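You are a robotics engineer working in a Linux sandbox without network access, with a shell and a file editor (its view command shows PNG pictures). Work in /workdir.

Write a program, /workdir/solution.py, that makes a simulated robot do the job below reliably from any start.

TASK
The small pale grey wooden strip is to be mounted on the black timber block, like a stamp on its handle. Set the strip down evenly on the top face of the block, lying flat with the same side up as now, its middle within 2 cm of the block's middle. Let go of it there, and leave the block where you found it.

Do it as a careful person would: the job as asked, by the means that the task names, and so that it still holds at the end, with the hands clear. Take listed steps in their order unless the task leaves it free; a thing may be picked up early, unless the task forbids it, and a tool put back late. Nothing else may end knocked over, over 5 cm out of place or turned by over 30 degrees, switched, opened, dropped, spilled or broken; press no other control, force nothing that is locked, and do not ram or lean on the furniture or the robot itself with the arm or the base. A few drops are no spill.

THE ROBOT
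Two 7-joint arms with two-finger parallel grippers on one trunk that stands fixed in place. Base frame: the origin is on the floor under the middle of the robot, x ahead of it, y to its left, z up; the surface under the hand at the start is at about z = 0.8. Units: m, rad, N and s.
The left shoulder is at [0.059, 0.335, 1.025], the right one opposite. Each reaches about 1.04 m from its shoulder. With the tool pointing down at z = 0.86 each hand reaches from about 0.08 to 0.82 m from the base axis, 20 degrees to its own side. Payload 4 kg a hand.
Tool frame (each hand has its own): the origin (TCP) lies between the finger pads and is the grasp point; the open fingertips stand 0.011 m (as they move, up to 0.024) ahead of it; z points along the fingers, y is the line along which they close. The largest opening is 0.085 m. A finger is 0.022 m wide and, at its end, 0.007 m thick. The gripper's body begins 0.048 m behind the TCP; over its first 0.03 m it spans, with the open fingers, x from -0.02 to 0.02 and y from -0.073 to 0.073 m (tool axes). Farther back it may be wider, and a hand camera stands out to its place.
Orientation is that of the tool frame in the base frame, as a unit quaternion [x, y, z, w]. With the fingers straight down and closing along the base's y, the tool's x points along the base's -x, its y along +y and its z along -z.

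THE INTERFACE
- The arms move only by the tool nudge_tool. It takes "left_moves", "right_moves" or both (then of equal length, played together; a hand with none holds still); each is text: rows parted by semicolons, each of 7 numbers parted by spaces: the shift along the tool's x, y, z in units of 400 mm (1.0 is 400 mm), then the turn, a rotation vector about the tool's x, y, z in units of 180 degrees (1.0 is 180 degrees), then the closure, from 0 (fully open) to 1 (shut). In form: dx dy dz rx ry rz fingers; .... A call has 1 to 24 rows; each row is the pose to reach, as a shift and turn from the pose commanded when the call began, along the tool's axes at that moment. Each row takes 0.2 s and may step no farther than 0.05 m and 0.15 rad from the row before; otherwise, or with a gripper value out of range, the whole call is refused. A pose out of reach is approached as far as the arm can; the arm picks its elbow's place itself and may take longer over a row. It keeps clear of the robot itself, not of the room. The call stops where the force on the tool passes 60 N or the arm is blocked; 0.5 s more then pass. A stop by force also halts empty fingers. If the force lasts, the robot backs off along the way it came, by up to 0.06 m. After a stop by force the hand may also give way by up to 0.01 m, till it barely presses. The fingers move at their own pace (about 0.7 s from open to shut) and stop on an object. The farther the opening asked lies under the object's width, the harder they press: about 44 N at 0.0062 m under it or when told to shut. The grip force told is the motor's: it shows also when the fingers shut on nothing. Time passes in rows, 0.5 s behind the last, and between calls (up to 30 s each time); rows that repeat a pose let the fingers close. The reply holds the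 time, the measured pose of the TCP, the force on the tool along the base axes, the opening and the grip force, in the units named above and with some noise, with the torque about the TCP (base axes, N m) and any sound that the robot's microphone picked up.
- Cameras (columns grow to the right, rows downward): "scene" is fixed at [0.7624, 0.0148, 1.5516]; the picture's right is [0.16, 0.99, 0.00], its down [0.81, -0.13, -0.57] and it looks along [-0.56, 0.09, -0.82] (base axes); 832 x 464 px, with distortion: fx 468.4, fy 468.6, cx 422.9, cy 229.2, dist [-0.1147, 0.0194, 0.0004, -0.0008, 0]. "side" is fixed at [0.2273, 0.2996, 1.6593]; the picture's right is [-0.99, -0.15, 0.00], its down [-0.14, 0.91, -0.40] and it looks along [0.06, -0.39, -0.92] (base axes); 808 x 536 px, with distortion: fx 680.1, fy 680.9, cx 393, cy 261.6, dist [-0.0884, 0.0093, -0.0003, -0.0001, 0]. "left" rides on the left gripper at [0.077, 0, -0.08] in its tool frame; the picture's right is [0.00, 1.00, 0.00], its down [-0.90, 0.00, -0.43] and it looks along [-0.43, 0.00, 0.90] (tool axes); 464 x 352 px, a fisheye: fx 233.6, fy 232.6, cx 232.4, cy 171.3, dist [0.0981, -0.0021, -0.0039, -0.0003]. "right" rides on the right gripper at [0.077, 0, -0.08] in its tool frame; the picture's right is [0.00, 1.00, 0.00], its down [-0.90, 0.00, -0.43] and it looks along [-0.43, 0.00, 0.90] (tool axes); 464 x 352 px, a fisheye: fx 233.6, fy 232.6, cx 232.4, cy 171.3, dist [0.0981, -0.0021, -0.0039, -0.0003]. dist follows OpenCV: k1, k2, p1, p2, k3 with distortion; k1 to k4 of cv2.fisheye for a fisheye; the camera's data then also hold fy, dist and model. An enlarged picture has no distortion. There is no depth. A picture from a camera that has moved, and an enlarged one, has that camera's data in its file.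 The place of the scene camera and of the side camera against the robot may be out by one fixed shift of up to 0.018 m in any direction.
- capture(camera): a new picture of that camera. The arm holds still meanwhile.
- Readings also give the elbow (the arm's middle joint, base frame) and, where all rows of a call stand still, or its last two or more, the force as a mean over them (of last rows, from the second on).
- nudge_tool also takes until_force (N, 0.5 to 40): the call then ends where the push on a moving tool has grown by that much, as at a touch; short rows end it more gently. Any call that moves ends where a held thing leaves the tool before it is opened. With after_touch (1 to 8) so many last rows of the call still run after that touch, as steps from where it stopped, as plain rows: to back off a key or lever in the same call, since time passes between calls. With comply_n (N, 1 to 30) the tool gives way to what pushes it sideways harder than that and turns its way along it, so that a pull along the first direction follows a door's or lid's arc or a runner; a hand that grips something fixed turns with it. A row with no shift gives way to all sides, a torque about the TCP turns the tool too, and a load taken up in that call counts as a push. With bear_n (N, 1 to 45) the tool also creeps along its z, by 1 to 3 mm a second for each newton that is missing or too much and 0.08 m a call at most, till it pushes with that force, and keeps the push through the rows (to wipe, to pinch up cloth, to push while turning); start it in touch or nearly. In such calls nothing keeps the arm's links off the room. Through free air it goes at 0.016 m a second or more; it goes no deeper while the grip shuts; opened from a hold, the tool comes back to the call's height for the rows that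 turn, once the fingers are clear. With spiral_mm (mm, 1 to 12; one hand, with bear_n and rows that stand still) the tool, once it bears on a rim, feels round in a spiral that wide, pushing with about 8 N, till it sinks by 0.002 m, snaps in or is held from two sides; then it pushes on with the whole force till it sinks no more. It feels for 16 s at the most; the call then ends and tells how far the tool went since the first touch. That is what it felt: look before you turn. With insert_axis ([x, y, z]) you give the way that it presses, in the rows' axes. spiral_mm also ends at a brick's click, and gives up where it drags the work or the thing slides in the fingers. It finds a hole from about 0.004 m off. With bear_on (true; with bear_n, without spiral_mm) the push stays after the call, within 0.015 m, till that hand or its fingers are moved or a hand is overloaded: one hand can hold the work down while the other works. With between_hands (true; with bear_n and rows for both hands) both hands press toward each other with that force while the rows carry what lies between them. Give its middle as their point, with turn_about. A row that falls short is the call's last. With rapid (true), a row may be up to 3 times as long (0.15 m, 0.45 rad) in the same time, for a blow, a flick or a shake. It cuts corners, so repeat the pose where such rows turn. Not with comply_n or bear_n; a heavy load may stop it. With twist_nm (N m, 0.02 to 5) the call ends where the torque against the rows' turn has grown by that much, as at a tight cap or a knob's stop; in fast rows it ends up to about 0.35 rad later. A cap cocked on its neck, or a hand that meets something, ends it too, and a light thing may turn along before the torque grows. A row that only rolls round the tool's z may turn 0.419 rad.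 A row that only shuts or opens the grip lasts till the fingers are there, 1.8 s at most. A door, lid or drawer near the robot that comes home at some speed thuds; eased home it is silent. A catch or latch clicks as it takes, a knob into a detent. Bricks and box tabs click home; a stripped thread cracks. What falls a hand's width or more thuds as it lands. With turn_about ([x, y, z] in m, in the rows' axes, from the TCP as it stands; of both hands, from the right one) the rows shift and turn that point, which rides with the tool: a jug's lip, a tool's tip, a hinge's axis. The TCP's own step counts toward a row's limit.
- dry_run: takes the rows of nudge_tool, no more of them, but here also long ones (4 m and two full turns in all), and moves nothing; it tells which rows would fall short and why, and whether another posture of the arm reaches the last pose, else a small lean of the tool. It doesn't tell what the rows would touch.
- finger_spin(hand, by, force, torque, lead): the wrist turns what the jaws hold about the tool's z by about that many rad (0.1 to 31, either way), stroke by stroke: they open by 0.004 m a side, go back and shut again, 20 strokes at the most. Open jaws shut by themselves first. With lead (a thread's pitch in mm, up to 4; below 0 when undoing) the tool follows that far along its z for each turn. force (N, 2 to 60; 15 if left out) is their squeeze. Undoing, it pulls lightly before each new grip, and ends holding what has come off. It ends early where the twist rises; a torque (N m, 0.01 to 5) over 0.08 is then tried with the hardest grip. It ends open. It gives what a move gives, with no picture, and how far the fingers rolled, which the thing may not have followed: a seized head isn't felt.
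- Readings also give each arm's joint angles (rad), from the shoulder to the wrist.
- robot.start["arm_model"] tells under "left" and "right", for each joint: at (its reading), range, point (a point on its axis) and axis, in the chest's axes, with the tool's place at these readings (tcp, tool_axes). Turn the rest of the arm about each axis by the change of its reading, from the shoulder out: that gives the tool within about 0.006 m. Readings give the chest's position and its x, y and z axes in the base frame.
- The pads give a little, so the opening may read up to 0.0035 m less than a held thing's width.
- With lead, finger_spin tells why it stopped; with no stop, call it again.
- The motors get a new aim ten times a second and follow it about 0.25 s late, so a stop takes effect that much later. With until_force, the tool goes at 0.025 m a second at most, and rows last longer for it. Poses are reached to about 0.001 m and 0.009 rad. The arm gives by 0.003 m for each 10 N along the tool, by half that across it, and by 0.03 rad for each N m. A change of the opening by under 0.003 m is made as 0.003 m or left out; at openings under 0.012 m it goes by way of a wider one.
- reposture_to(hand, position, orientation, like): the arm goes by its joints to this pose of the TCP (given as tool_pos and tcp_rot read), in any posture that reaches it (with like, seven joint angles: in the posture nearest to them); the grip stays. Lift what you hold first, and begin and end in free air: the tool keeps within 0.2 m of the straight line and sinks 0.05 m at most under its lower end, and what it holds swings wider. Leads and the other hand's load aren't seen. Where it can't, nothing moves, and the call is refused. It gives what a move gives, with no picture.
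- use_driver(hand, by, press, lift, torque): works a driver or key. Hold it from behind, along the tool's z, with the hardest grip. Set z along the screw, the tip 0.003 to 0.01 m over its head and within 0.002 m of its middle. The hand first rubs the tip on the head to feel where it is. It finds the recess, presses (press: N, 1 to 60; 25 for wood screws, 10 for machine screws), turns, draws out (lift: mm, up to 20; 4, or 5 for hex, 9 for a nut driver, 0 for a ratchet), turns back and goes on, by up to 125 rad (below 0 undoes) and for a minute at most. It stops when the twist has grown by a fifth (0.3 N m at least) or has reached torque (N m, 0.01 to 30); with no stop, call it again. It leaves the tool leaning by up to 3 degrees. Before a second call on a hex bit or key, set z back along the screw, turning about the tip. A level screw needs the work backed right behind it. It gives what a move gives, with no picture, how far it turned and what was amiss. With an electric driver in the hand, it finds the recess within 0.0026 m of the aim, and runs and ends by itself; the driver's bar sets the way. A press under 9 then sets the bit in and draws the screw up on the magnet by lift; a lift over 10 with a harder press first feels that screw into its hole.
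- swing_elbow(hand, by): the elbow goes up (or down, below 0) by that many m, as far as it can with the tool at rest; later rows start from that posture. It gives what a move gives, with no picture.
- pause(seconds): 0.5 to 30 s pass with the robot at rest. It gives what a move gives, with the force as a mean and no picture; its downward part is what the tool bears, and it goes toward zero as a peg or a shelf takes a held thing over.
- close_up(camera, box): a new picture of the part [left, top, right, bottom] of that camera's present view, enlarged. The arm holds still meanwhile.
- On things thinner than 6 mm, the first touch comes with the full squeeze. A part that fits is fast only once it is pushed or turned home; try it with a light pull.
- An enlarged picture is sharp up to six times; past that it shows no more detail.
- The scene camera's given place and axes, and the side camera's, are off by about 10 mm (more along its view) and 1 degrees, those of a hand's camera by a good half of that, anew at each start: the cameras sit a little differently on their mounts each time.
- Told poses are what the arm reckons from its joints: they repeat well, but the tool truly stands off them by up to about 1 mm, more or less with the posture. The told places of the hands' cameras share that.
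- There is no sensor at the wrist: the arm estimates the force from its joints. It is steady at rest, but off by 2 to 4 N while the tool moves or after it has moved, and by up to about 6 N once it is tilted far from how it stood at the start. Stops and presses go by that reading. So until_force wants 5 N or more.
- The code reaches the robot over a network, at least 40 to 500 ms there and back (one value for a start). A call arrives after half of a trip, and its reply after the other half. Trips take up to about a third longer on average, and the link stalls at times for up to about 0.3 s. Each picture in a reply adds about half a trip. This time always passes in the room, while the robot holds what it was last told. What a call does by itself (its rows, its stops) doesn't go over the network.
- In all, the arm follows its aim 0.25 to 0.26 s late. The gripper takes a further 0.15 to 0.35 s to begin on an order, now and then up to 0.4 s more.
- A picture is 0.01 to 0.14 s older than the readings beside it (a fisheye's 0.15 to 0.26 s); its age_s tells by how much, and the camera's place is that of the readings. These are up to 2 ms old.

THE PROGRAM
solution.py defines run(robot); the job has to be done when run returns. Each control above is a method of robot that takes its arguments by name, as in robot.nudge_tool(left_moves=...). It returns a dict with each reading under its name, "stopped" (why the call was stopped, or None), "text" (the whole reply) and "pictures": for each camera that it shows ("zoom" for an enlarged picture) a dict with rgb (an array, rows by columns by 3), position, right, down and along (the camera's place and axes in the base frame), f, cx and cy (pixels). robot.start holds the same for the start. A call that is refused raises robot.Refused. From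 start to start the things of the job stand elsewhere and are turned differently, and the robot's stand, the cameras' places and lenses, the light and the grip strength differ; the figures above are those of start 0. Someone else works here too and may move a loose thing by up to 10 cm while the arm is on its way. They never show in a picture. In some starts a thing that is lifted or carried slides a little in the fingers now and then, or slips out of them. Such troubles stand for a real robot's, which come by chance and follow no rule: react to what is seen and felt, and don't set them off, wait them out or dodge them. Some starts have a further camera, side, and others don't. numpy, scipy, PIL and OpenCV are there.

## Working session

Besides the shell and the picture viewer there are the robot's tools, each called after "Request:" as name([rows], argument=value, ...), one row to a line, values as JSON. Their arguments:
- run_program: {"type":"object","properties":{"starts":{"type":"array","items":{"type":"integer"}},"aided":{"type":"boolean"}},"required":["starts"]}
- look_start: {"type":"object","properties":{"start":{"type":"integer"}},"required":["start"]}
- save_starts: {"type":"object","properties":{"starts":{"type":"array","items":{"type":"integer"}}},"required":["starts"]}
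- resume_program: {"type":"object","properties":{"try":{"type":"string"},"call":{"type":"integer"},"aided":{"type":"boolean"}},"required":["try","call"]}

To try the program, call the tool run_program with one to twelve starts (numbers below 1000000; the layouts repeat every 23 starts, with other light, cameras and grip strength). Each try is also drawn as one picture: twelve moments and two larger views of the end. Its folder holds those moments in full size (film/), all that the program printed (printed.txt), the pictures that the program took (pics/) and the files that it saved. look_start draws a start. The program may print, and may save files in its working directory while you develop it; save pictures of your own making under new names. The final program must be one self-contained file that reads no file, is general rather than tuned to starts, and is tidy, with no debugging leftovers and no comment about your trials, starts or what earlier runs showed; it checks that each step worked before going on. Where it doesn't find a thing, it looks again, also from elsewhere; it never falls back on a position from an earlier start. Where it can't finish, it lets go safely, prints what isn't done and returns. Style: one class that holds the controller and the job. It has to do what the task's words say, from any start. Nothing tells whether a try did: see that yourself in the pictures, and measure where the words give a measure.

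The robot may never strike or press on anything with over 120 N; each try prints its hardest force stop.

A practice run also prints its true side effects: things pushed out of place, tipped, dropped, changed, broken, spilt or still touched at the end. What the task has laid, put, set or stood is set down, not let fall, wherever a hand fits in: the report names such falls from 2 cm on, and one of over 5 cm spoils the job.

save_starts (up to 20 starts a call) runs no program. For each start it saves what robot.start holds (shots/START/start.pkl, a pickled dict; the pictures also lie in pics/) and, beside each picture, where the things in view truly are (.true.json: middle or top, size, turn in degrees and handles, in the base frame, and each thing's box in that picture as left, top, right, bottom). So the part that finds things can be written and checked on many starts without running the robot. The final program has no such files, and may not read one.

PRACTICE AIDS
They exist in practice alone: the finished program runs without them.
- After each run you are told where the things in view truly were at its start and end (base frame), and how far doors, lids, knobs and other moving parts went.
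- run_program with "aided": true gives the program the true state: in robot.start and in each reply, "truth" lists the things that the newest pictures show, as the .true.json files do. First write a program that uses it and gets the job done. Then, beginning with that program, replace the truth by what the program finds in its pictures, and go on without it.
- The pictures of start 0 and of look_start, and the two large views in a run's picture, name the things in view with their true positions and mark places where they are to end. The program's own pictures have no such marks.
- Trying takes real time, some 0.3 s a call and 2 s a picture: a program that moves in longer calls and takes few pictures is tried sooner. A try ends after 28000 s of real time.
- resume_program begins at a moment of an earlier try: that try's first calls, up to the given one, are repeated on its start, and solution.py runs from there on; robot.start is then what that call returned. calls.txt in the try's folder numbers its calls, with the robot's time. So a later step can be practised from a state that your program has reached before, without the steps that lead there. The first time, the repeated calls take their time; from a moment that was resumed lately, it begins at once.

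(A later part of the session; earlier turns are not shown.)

```bash
cd /workdir && cmp main.py solution.py && wc -l solution.py && cat solution.py
```

```text
824 solution.py
"""Set the pale wooden strip flat on the middle of the black timber block.

The left arm does the job and sees with its own hand camera; the right arm is put out of the way.
A hand pose is [x, y, z, heading, pitch, bank]: the heading is the bearing of the camera's side of
the hand, the pitch leans the wrist back from it and the bank leans it to the right of it.
A place on the bench is [x, y, yaw].
"""
import itertools

import cv2
import numpy as np
from scipy.optimize import least_squares, minimize
from scipy.spatial.transform import Rotation

BENCH = 0.8
# "sure" is the least match between outline and picture at which a thing counts as found.
STRIP = dict(name="strip", length=0.097, width=0.016, height=0.016, corner=0.008, sure=0.75)
BLOCK = dict(name="block", length=0.128, width=0.036, height=0.036, corner=0.001, sure=0.55)
BLOCK_TOP = BENCH + BLOCK["height"]
WORK_AREA = (0.46, 0.01), (0.29, 0.41)  # middle and half size

SHOULDER = np.array([0.059, 0.335, 1.025])
UPPER_ARM, FOREARM, WRIST_TO_TCP = 0.421, 0.314, 0.31
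FULL_OPENING, FINGER_TIP, FINGER_HALF_WIDTH = 0.085, 0.0235, 0.011
CAMERA_IN_TOOL = np.array([0.077, 0.0, -0.08])
# Spheres (x, y, z in the tool frame, radius) for fingers, wrist, camera and the strip's tip.
HAND = np.array([
    (0, 0.016, 0.01, 0.014), (0, -0.016, 0.01, 0.014), (0, 0.03, -0.028, 0.018),
    (0, -0.03, -0.028, 0.018), (0, 0.05, -0.07, 0.018), (0, -0.05, -0.07, 0.018),
    (0, 0, -0.11, 0.04), (0, 0, -0.18, 0.04), (0, 0, -0.25, 0.05), (0, 0, -0.31, 0.08),
    (0.085, 0, -0.095, 0.025), (0.06, 0.03, -0.15, 0.022), (0.06, -0.03, -0.15, 0.022),
    (-0.045, 0, -0.085, 0.028), (0.035, 0, 0.038, 0.002)])

UP = np.array([0.0, 0.0, 1.0, 0.0, 0.0, 0.0])
PITCHES = np.radians(np.arange(-10, 41, 5))
OPENING = 0.034
HOLD_DEPTH = 0.018  # of the held strip's middle under the TCP
TIPPING_BANK = np.radians(53)  # a square bar on its edge topples from 45 degrees on
# Three overviews from high above the open part of the bench; the second one faces the frame.
OVERVIEWS = np.array([[0.40, 0.12, 1.06, -2.80, 0.0, 0.0],
                      [0.50, 0.06, 1.08, -1.57, 0.61, 0.0],
                      [0.42, 0.10, 1.06, -0.26, 0.26, 0.0]])
# A pose in free air with the upper arm upright, and joint angles for it far from their ends.
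HOME = np.array([0.36, 0.26, 1.08, -2.80, 0.0, 0.0])
HOME_POSTURE = [0.25, 0.0, 0.0, 1.75, 0.0, 1.39, 2.55]


class StripMounter:
    """Controller and job. A step that can't be done raises RuntimeError."""

    def __init__(self, robot):
        self.robot = robot
        self.reply = robot.start
        self.opening = {"left": FULL_OPENING, "right": FULL_OPENING}
        self.pose = {}
        for hand in self.opening:
            self.read_pose(hand, -np.pi * np.sign(robot.start[hand + "_joint angles"][6]))
        self.mount = np.zeros(6)  # shift and turn of the camera against its told pose
        self.frame = None  # foot of the tall frame; it fills all greater x and smaller y
        self.overviews = []
        self.block = None
        self.block_doubted = False
        self.obstacles = None  # points beside the block at the height of the mounted strip
        self.top_grain = None  # the face of the strip that was up before it was first handled
        self.handled = False
        self.idle_attempts = 0  # in a row that left the strip where it was
        self.grip = None  # the hand's pitch, and the TCP's height over the strip's underside

    # ------------------------------------------------------------------ geometry

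    @staticmethod
    def ramp(value, zero, one):
        return np.clip((value - zero) / (one - zero), 0, 1)

    @staticmethod
    def blur(image, sigma):
        return cv2.GaussianBlur(image, (0, 0), sigma)

    @staticmethod
    def axes(pose):
        """Tool axes, as columns, of one or many hand poses."""
        angles = pose[..., [3, 5, 4]] * [1, 1, -1]
        return Rotation.from_euler("ZXY", angles).as_matrix() * [1, -1, -1]

    @staticmethod
    def plane(middle, half, spacing, z):
        """A level grid of points."""
        counts = np.round(np.broadcast_to(half, 2) / spacing)
        x, y = np.meshgrid(*[m + spacing * np.arange(-n, n + 1) for m, n in zip(middle, counts)],
                           indexing="ij")
        return np.stack([x, y, np.full_like(x, z)], -1)

    @staticmethod
    def local(place, points):
        """How far points lie along and across a place."""
        c, s = np.cos(place[2]), np.sin(place[2])
        dx, dy = points[..., 0] - place[0], points[..., 1] - place[1]
        return c * dx + s * dy, c * dy - s * dx

    def outside(self, thing, place, points):
        """Signed distance of points from a thing's outline, seen from above."""
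        along, across = self.local(place, points)
        a = abs(along) - thing["length"] / 2 + thing["corner"]
        b = abs(across) - thing["width"] / 2 + thing["corner"]
        return (np.hypot(np.maximum(a, 0), np.maximum(b, 0)) + np.minimum(np.maximum(a, b), 0)
                - thing["corner"])

    def clearance(self, pose):
        """Distance of hand and wrist from the frame."""
        spheres = pose[..., None, :3] + np.einsum("...ij,kj->...ki", self.axes(pose), HAND[:, :3])
        dx, dy = self.frame[0] - spheres[..., 0], spheres[..., 1] - self.frame[1]
        distance = np.where((dx > 0) & (dy > 0), np.hypot(dx, dy), np.maximum(dx, dy))
        return (distance - HAND[:, 3]).min(-1)

    def reachable(self, pose):
        """Whether the left arm takes a pose within its joints' range, elbow up and ahead.

        An elbow that gets behind the shoulder may come back with the shoulder turned round.
        """
        x, y, z = np.moveaxis(self.axes(pose), -1, 0)
        wrist = pose[..., :3] - WRIST_TO_TCP * z - SHOULDER
        span = np.linalg.norm(wrist, axis=-1, keepdims=True)
        out = wrist / span
        up = np.array([0, 0, 1.0]) - out * out[..., 2:]
        up /= np.linalg.norm(up, axis=-1, keepdims=True)
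        foot = (UPPER_ARM ** 2 - FOREARM ** 2 + span ** 2) / (2 * span)
        elbow = foot * out + np.sqrt(np.maximum(UPPER_ARM ** 2 - foot ** 2, 0)) * up
        forearm = (wrist - elbow) / FOREARM
        bend = np.arccos(np.clip((forearm * z).sum(-1), -1, 1))
        roll = np.arctan2(-(forearm * y).sum(-1), (forearm * x).sum(-1))
        rough_roll = np.arctan2(wrist[..., 1], wrist[..., 0]) - pose[..., 3]
        roll += 2 * np.pi * np.round((rough_roll - roll) / (2 * np.pi))
        span, ahead = span[..., 0], (elbow * out)[..., :2].sum(-1) > 0
        return (ahead & (span > 0.26) & (span < 0.712) & (bend > 0.3) & (bend < 1.9)
                & (abs(roll) < 3.0))

    # ------------------------------------------------------------------ moving

    def tool(self, hand="left"):
        return (np.array(self.reply[hand + "_tool_pos"]),
                Rotation.from_quat(self.reply[hand + "_tcp_rot"]).as_matrix())

    def read_pose(self, hand, near_heading):
        position, axes = self.tool(hand)
        heading, bank, dip = Rotation.from_matrix(axes * [1, -1, -1]).as_euler("ZXY")
        heading += 2 * np.pi * np.round((near_heading - heading) / (2 * np.pi))
        self.pose[hand] = np.r_[position, heading, -dip, bank]

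    @staticmethod
    def line(corners, step):
        """Poses along straight lines, one for each row of a move."""
        poses = []
        for a, b in zip(corners, corners[1:]):
            count = max(np.linalg.norm((b - a)[:3]) / step, np.linalg.norm((b - a)[3:]) / 0.12, 1)
            poses.extend(np.linspace(a, b, int(np.ceil(count)) + 1)[1:])
        return np.array(poses)

    def move(self, *corners, hand="left", step=0.03, settle=2, **guard):
        """Go through poses in straight lines; tell whether the move was stopped."""
        poses = list(self.line([self.pose[hand], *corners], step))
        poses += poses[-1:] * settle
        closure = 1 - self.opening[hand] / FULL_OPENING
        while poses:
            part, poses = poses[:18], poses[18:]
            position, axes = self.tool(hand)
            rows = [np.r_[(pose[:3] - position) @ axes / 0.4,
                          Rotation.from_matrix(axes.T @ self.axes(pose)).as_rotvec() / np.pi]
                    for pose in part]
            first = max(np.linalg.norm(rows[0][:3]) * 0.4 / 0.045,
                        np.linalg.norm(rows[0][3:]) * np.pi / 0.14)
            rows[:0] = [rows[0] * k / np.ceil(first) for k in range(1, int(np.ceil(first)))]
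            text = "; ".join(" ".join(f"{v:.5f}" for v in (*row, closure)) for row in rows)
            self.reply = self.robot.nudge_tool(**{hand + "_moves": text}, **guard)
            self.read_pose(hand, part[-1][3])
            if self.reply["stopped"]:
                return True
        return False

    def arrived(self, goal):
        miss = self.pose["left"] - goal
        return np.linalg.norm(miss[:3]) < 0.006 and np.linalg.norm(miss[3:]) < 0.06

    def route(self, start, goal):
        """Corners of a way that stays in reach and turns the hand well away from the frame."""
        def inward(pose, distance):
            direction = SHOULDER[:2] - pose[:2]
            return pose + np.r_[direction / np.linalg.norm(direction) * distance, 0, 0, 0, 0]

        wanted = min(0.04, self.clearance(start), self.clearance(goal)) - 0.003
        ways = []
        for first, last in itertools.product((0, 0.05, 0.1, 0.2, -0.08), repeat=2):
            corners = [inward(start, first), inward(goal, last), goal]
            poses = self.line([start, *corners], 0.02)
            lack = max(wanted - self.clearance(poses).min(), 0)
            cost = abs(first) + abs(last) + 200 * lack + 0.2 * (~self.reachable(poses)).sum()
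            ways.append((cost, lack, corners))
        _, lack, corners = min(ways, key=lambda way: way[0])
        if lack > 0.008:
            raise RuntimeError("there is no way past the frame")
        return corners

    def travel(self, goal):
        """Go to a pose by a clear way; the way ends early where the strip slips out."""
        laden = self.holding()
        for attempt in range(3):
            twist = abs(self.reply["left_joint angles"][2])
            if attempt == 2 or twist > 1.7:
                self.unwind()
            elif twist > 0.9:
                self.raise_elbow("left")
            stopped = self.move(*self.route(self.pose["left"], goal), step=0.025)
            if self.arrived(goal) or self.holding() != laden:
                return
            if stopped or np.linalg.norm(self.reply["left_contact_force"]) > 12:
                raise RuntimeError("the arm was stopped on its way")
        raise RuntimeError("the arm fell short of its goal")

    def raise_elbow(self, hand):
        self.reply = self.robot.swing_elbow(hand=hand, by=0.15)

    def unwind(self):
        """Give the left arm its usual posture, where its joints can turn with the hand in place."""
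        self.rise()
        upright = np.r_[HOME[:3], self.pose["left"][3], 0, 0]
        if self.move(upright):
            self.move(upright)
        if np.linalg.norm((self.pose["left"] - HOME)[:3]) > 0.1:
            raise RuntimeError("the arm is stuck")
        self.raise_elbow("left")
        self.reply = self.robot.reposture_to(
            hand="left", position=HOME[:3].tolist(), like=HOME_POSTURE,
            orientation=Rotation.from_matrix(self.axes(HOME)).as_quat().tolist())
        self.read_pose("left", HOME[3])

    def rise(self, height=0.05):
        self.move(self.pose["left"] + height * UP, step=0.015)

    def set_opening(self, opening):
        self.opening["left"] = opening
        self.move(self.pose["left"], settle=0)

    def holding(self):
        return self.opening["left"] == 0 and abs(self.reply["left_finger_gap"] - 0.015) < 0.005

    def park_right_arm(self):
        """Ease the right hand off the frame, draw it back past it, then put it out to the side.

        The elbow is raised first, so that it doesn't swing out against the wall on that side.
        """
        self.opening["right"] = 0.02
        for _ in range(3):
            x, y, z, heading = self.pose["right"][:4]
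            if x > 0.3:
                y += 0.04 if y > -0.3 else -np.clip(y + 0.5, 0, 0.04)
                if self.move(np.array([x, y, z, heading, 0, 0]), hand="right", step=0.012):
                    continue
            self.raise_elbow("right")
            parked = np.array([0.22, min(y, -0.4), 1.08, -4.04 if heading < 0 else heading, 0, 0])
            if not self.move(np.array([0.24, y, 1.08, heading, 0, 0]), parked, hand="right"):
                return
        if self.pose["right"][0] > 0.3:
            raise RuntimeError("the right arm could not be put aside")

    # ------------------------------------------------------------------ the hand camera

    def capture(self):
        """A picture with its mask and its tone (brightness and blueness against the bench)."""
        view = dict(self.robot.capture(camera="left")["pictures"]["left"])
        view["axes"] = np.stack([view["right"], view["down"], view["along"]], 1)
        view["free"] = self.free_pixels(view)
        rgb = view["rgb"].astype(np.float32) + 2
        soft = self.blur(rgb, 1.5)
        light, blue = np.log(rgb.mean(2) + 6), np.log(soft[..., 2] / soft[..., 0])

        points = self.plane(*WORK_AREA, 0.004, BENCH)
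        tone, seen = self.rectify(view, np.dstack([light, blue]), points)
        if self.frame is not None:
            seen &= points[..., 1] > self.frame[1]
        tone = tone[seen] if seen.any() else tone.reshape(-1, 2)
        level = np.percentile(tone[:, 0], 40)
        light -= level
        blue -= np.median(tone[abs(tone[:, 0] - level) < 0.25, 1])
        free = view["free"].astype(np.float32)
        shade = self.blur(np.clip(light, -0.9, 0.1) * free, 18) / (self.blur(free, 18) + 1e-3)
        view["tone"] = np.dstack([light, blue, light - np.minimum(shade, 0)])
        return view

    def free_pixels(self, view):
        """The mask of what the gripper doesn't hide."""
        tcp, axes = self.tool()
        g = self.reply["left_finger_gap"] / 2
        tip = 0.024 - 0.013 * (2 * g / FULL_OPENING) ** 2
        pad = [(0.011, y, z) for y in (g, g + 0.008) for z in (tip, -0.02)]
        inner_link = [(0.02, g - 0.004, -0.012), (0.02, g + 0.014, -0.012),
                      (0.02, 0.002, -0.07), (0.02, 0.024, -0.07)]
        outer_link = [(0.014, g + 0.004, -0.012), (0.014, g + 0.03, -0.016),
                      (0.014, 0.072, -0.06), (0.014, 0.072, -0.085), (0.014, 0, -0.085)]
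        body = [(0.04, y, z) for y in (0, 0.04) for z in (-0.054, -0.09)]
        mask = np.ones(view["rgb"].shape[:2], np.uint8)
        for part, side in itertools.product((pad, inner_link, outer_link, body), (-1, 1)):
            corners = np.array([(sign * x, side * y, z) for x, y, z in part for sign in (-1, 1)])
            pixels = np.round(self.project(view, tcp + corners @ axes.T))
< truncated lines 305-531 >
...1.2))
        for turn in (-0.5, 0.8):
            spots = itertools.product((0.32, 0.55), (0.28, 0.08, self.frame[1] + 0.12))
            yield [view for spot in spots for view in self.look(spot, BENCH, 0.35, (turn,))]

    def locate(self, thing, near=None):
        """Search for a thing, and confirm and measure it from close by."""
        for views in filter(None, self.searches(near)):
            guesses = [self.fit(views, thing, BENCH, place)
                       for place in self.candidates(views, thing, BENCH, WORK_AREA, 5)]
            for guess in sorted(guesses, key=lambda fit: -fit["match"])[:2]:
                if guess["match"] < thing["sure"] - 0.15:
                    break
                close = self.look(guess["place"], BENCH + thing["height"], 0.22,
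                                  (0.0,) if thing is STRIP else (0.6, -0.6))
                found = self.best_fit(close, thing, guess["place"]) if close else None
                if found and found["match"] > thing["sure"]:
                    if thing is BLOCK and self.obstacles is None:
                        self.obstacles = self.bright_things(close, found["place"])
                    return found
        raise RuntimeError(f"the {thing['name']} was not found")

    def bright_things(self, views, place):
        """Points of hoses and the like that the mounted strip should keep away from."""
        points = self.plane(place[:2], 0.12, 0.002, BLOCK_TOP + 0.02)
        bright = np.ones(points.shape[:2], np.uint8)
        for view in views:
            tone, seen = self.rectify(view, view["tone"], points)
            bright &= seen & (tone[..., 0] > 0.45)
        return points[cv2.morphologyEx(bright, cv2.MORPH_OPEN, np.ones((4, 4), np.uint8)) > 0]

    def still_there(self, strip):
        """Whether the strip's end under the camera, out of the hand's shade, is where it was."""
        def end(place):
            reach = 0.035 * np.sign(np.cos(place[2] - self.pose["left"][3]))
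            return place + reach * np.array([np.cos(place[2]), np.sin(place[2]), 0])

        now = self.fit([self.capture()], STRIP, strip["base"], strip["place"])
        along, across = self.local(end(strip["place"]), end(now["place"]))
        return now["face"] > 0.35 and abs(along) < 0.015 and abs(across) < 0.007

    def grain(self, strip):
        """The pattern on the strip's upper face, along by across, from an enlarged picture."""
        view = self.capture()
        x, y, yaw = strip["place"]
        points = self.plane((0, 0), (0.043, 0.007), 0.0005, strip["base"] + STRIP["height"])
        points = points @ Rotation.from_euler("z", yaw).as_matrix().T + [x, y, 0]
        pixels = self.project(view, points)
        middle, half = pixels.mean((0, 1)), 0.6 * np.ptp(pixels, axis=(0, 1)).max()
        box = np.clip(np.r_[middle - half, middle + half], 0, view["rgb"].shape[1::-1] * 2)
        zoom = self.robot.close_up(camera="left", box=[int(v) for v in box])["pictures"]["zoom"]
        position, axes = self.camera(view)
        rays = (points - position) @ axes @ view["axes"].T
        rays = rays @ np.stack([zoom["right"], zoom["down"], zoom["along"]], 1)
        pixels = rays[..., :2] / rays[..., 2:] * zoom["f"] + [zoom["cx"], zoom["cy"]]
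        light = self.blur(np.log(zoom["rgb"].mean(2, dtype=np.float32) + 8), 1.0)
        face = cv2.remap(light, np.float32(pixels), None, cv2.INTER_LINEAR)
        return face - cv2.blur(face, (1, 21))

    def roll(self, strip):
        """By how many quarter turns about its yaw's direction the strip has rolled: -2 to 2.

        The grain runs through the wood: the underside mirrors the top, and a side is striped
        like the top's edge.
        """
        now = self.grain(strip)
        if not self.handled:
            self.top_grain = now
            return 0
        top = self.top_grain[8:-8]
        across = np.arange(2, top.shape[1] - 2)
        faces = {0: across, 2: across[::-1], 1: np.full_like(across, -2), -1: np.ones_like(across)}
        return max((cv2.matchTemplate(now[::sense, ::sense].copy(), top[:, columns].copy(),
                                      cv2.TM_CCOEFF_NORMED).max(), sense * turns)
                   for turns, columns in faces.items() for sense in (1, -1))[1]

    # ------------------------------------------------------------------ planning

    def holds(self, place, base, turns, shifts=(0.0,), obstacles=()):
        """For each pitch, the best pose that holds the strip on a place, and the pose's cost.

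        A turn sets the hand askew to the place; a shift moves it along its heading.
        """
        turn, shift, half_turns = [a.ravel() for a in np.meshgrid(turns, shifts, (-2, -1, 0, 1))]
        heading = place[2] % np.pi + turn + np.pi * half_turns
        forward = np.c_[np.cos(heading), np.sin(heading)]
        middle = place[:2] + shift[:, None] * forward
        cost = abs(turn) + 15 * abs(shift) + 0.02 * abs(heading + 0.8)
        if len(obstacles):
            room = np.array([self.outside(STRIP, (*xy, yaw), obstacles).min()
                             for xy, yaw in zip(middle, heading)])
            cost += 80 * np.clip(0.007 - room, 0, 0.01)
        best = []
        for pitch in PITCHES:
            z = base + 0.0035 + FINGER_TIP * np.cos(pitch) + FINGER_HALF_WIDTH * abs(np.sin(pitch))
            poses = np.c_[middle - forward * HOLD_DEPTH * np.sin(pitch), np.full_like(heading, z),
                          heading, np.full_like(heading, pitch), 0 * heading]
            room = self.clearance(poses)
            total = cost + 100 * np.maximum(0.02 - room, 0)
            reached = self.reachable(poses) & self.reachable(poses + 0.07 * UP)
            total[(room < 0.008) | ~reached] = np.inf
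            best.append((poses[total.argmin()], total.min()))
        return np.array([pose for pose, _ in best]), np.array([cost for _, cost in best])

    def plan_grasp(self, strip, release_costs=0.0):
        """The pose in which to take the strip, and the index of its pitch."""
        poses, costs = self.holds(strip["place"], strip["base"], (0.0,))
        costs += release_costs + np.maximum(0.4 * PITCHES, -2 * PITCHES)
        if not np.isfinite(costs.min()):
            raise RuntimeError("the hand does not fit in at the strip or at the block")
        return poses[costs.argmin()], costs.argmin()

    def resting_pose(self, bank):
        """The nearest pose that stands the held strip on the open bench, well off the block."""
        z = BENCH + self.grip["height"] * np.cos(bank) + STRIP["width"] / 2 * abs(np.sin(bank))
        poses = np.array([[self.frame[0] - 0.11, y, z, heading, self.grip["pitch"], bank]
                          for y in self.frame[1] + np.arange(0.15, 0.56, 0.05)
                          for heading in (0, -np.pi, np.pi)])
        cost = abs(poses - self.pose["left"]) @ [1, 1, 0, 0.2, 0, 0]
        cost += 100 * np.maximum(0.14 - self.outside(BLOCK, self.block["place"], poses), 0)
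        cost += 100 * np.maximum(0.04 - self.clearance(poses), 0)
        cost += 10 * ~(self.reachable(poses) & self.reachable(poses + 0.05 * UP))
        return poses[cost.argmin()]

    # ------------------------------------------------------------------ the job

    def survey(self):
        """Take the overviews, calibrate the camera on them and find the frame."""
        self.opening["left"] = OPENING
        if abs(np.subtract(self.reply["left_joint angles"], HOME_POSTURE)[:6]).max() > 1.7:
            self.unwind()
        else:
            self.raise_elbow("left")
        for offset in (0.0, 0.06, -0.06):
            order = (0, 1, 2) if self.pose["left"][3] < OVERVIEWS[1, 3] else (2, 1, 0)
            views = {}
            for index in order:
                if self.move(OVERVIEWS[index] + [offset, 0, 0, 0, 0, 0]):
                    raise RuntimeError("the arm was stopped on its way")
                views[index] = self.capture()
            self.overviews += views.values()
            if self.calibrate(self.overviews):
                self.frame = self.find_frame(views[1])
                if self.frame is not None:
                    return
        raise RuntimeError("the bench and its frame could not be made out")

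    def pick_up(self, strip, grasp, watch=True):
        """Take the strip by its sides and lift it; tell whether it is held.

        While the strip doesn't move, the attempts differ: every other one has the fingers closer
        together, for want of room, and the later ones go by touch alone.
        """
        opening = self.opening["left"] = 0.026 if self.idle_attempts % 2 else OPENING
        watch = watch and self.idle_attempts < 3
        self.travel(grasp + 0.07 * UP)
        if watch and not self.still_there(strip):
            return False
        self.move(grasp, step=0.006, until_force=8)
        if self.arrived(grasp) and (not watch or self.still_there(strip)):
            self.grip = dict(pitch=grasp[4], height=self.pose["left"][2] - strip["base"])
            self.handled = True
            self.set_opening(0.0)
            if not self.holding():
                self.set_opening(opening)
        self.rise(0.045)
        return self.holding()

    def touch_down(self, pose):
        """Lower the strip by feel; tell whether it met its support at the right height."""
        touched = self.move(pose + 0.012 * UP, step=0.006, until_force=8)
        for _ in range(2):
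            touched = self.move(pose - 0.007 * UP, step=0.0015, settle=0, until_force=5)
            if self.pose["left"][2] < pose[2] + 0.0025:
                break
        return touched and self.holding() and self.pose["left"][2] < pose[2] + 0.013

    def lay_down(self, bank=0.0):
        """Leave the strip on the open bench; a banked hand tips it over by a quarter turn."""
        pose = self.resting_pose(bank)
        self.travel(pose + 0.05 * UP)
        if self.holding():
            self.touch_down(pose)
            self.set_opening(0.021 if bank else OPENING)
            back = np.r_[-0.04 * self.axes(pose)[:, 2], 0, 0, 0]
            self.move(self.pose["left"] + back, step=0.005)
            self.rise()

    def turn_over(self, strip, roll):
        """Roll a fallen strip back by one face, or bring it to where there is room for that."""
        grasp, bank = self.plan_grasp(strip)[0], 0.0
        if abs(grasp[4]) < 0.2:
            bank = -TIPPING_BANK * np.sign(roll * np.cos(grasp[3] - strip["place"][2]))
            grasp += 0.0075 * UP  # keeps the lower finger off the bench
        if self.pick_up(strip, grasp):
            self.lay_down(bank)

    def draw_off(self, strip):
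        """Get a strip that lies against the block away from it, by its freer end.

        Where no finger fits in beside that end, the shut fingertips slide it along the bench.
        """
        def room(points):
            return self.outside(BLOCK, self.block["place"], points)

        yaw = strip["place"][2]
        ends = strip["place"][:2] + np.outer((-0.03, 0.03), [np.cos(yaw), np.sin(yaw)])
        xy = ends[room(ends).argmax()]
        end = dict(place=np.r_[xy, yaw], base=BENCH)
        pose = self.plan_grasp(end)[0]
        if room(xy) > 0.03:
            if self.pick_up(end, pose, watch=False):
                self.lay_down()
            return
        self.opening["left"] = 0.0
        self.travel(pose + 0.07 * UP)
        if self.move(pose + 0.007 * UP, step=0.003, settle=0, until_force=5):
            self.handled = True
            away = (room(xy + 0.001 * np.eye(2)) - room(xy)) / 0.001
            goal = self.pose["left"] + np.r_[0.06 * away, 0, 0, 0, 0]
            if self.clearance(goal) > 0.008:
                self.move(goal, step=0.004, bear_n=5)
        self.rise()

    def transfer(self, strip):
        """Move the strip on to the block; tell whether it is then seen to lie well there.

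        It goes lengthwise where the frame leaves room for that, else more askew. The pitch is the
        same for taking and for setting down, so that the strip lands level.
        """
        releases, costs = self.holds(self.block["place"], BLOCK_TOP,
                                     np.radians(np.arange(-90, 90, 3)),
                                     np.arange(-2, 3) * 0.004, self.obstacles)
        grasp, index = self.plan_grasp(strip, costs)
        if self.pick_up(strip, grasp):
            self.travel(releases[index] + 0.025 * UP)
        if not self.holding():
            return False
        rests = self.touch_down(releases[index])
        if rests:
            self.set_opening(OPENING)
        self.rise()
        if self.holding():
            self.lay_down()
        self.block_doubted = not (rests and self.inspect())
        return not self.block_doubted

    def inspect(self):
        """Look at the result; tell whether the strip lies well on the middle of the block."""
        place = self.block["place"]
        views = self.look(place, BLOCK_TOP, 0.22, (0.6, -0.6))
        if not views:
            return False
        strip, block = self.best_fit(views, STRIP, place), self.fit(views, BLOCK, BENCH, place)
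        along, across = self.local(block["place"], strip["place"])
        return (strip["match"] > STRIP["sure"] and strip["base"] == BLOCK_TOP
                and block["face"] > 0.55 and np.hypot(along, across) < 0.014 and abs(across) < 0.009
                and self.roll(strip) == 0)

    def mount_strip(self):
        self.park_right_arm()
        self.survey()
        self.block = self.locate(BLOCK)
        before = None
        for attempt in range(16):
            self.opening["left"] = OPENING
            strip = self.locate(STRIP, self.pose["left"] if attempt else None)
            roll = self.roll(strip)
            if self.block_doubted:
                self.block, self.block_doubted = self.locate(BLOCK, self.block["place"]), False
            unmoved = before is not None and np.hypot(*(strip["place"] - before)[:2]) < 0.01
            before, self.idle_attempts = strip["place"], self.idle_attempts + 1 if unmoved else 0
            room = self.outside(BLOCK, self.block["place"], strip["place"])
            if 0 < room < (0.06 if unmoved else 0.032):
                self.draw_off(strip)
            elif roll:
                self.turn_over(strip, roll)
            elif self.transfer(strip):
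                return
        raise RuntimeError("the strip did not come to lie on the middle of the block")

    def run(self):
        try:
            self.mount_strip()
            print("The strip lies on the middle of the block.")
        except (RuntimeError, self.robot.Refused) as reason:
            print(f"Not done, the strip is not mounted: {reason}.")
            try:
                if self.holding():
                    self.lay_down()
            except (RuntimeError, self.robot.Refused) as reason:
                print(f"The strip could not be laid down: {reason}.")


def run(robot):
    StripMounter(robot).run()
```

```bash
cd /workdir && ls runs | tail -30; cat runs/032_start106/calls.txt | cut -c1-200; ls runs/032_start106
```

```text
028_start24
028_start37
029_start100
029_start81
029_start82
029_start83
029_start84
029_start85
029_start86
029_start87
029_start88
029_start89
029_start90
029_start91
030_start86
030_start89
031_start48
031_start89
032_start101
032_start102
032_start103
032_start104
032_start105
032_start106
032_start107
032_start108
032_start109
032_start110
032_start111
032_start112
1 1.8 s nudge_tool
2 4.2 s swing_elbow
3 7.2 s nudge_tool
4 8.1 s swing_elbow
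5 9.7 s nudge_tool
6 9.8 s capture
7 13.2 s nudge_tool
8 13.3 s capture
9 16.8 s nudge_tool
10 16.9 s capture
11 22.3 s nudge_tool
12 22.4 s capture
13 25.7 s nudge_tool
14 25.8 s capture
15 30.0 s nudge_tool
16 30.1 s capture
17 30.8 s capture
18 31.0 s close_up
19 34.5 s nudge_tool
20 34.6 s capture
21 38.5 s nudge_tool
22 38.6 s capture
23 40.5 s nudge_tool
24 43.9 s nudge_tool
25 44.0 s capture
26 47.9 s nudge_tool
27 48.0 s capture
28 48.6 s capture
29 48.8 s close_up
30 52.8 s nudge_tool
31 52.9 s capture
32 56.8 s nudge_tool
33 56.9 s capture
34 58.4 s nudge_tool
35 60.2 s nudge_tool
36 63.0 s nudge_tool
37 64.6 s nudge_tool
38 67.4 s nudge_tool
39 68.6 s nudge_tool
40 70.4 s nudge_tool
41 72.7 s nudge_tool
42 72.8 s capture
43 76.0 s nudge_tool
44 76.1 s capture
45 76.9 s capture
46 77.1 s close_up
calls.txt
film
film.png
pics
printed.txt
solution.py
```

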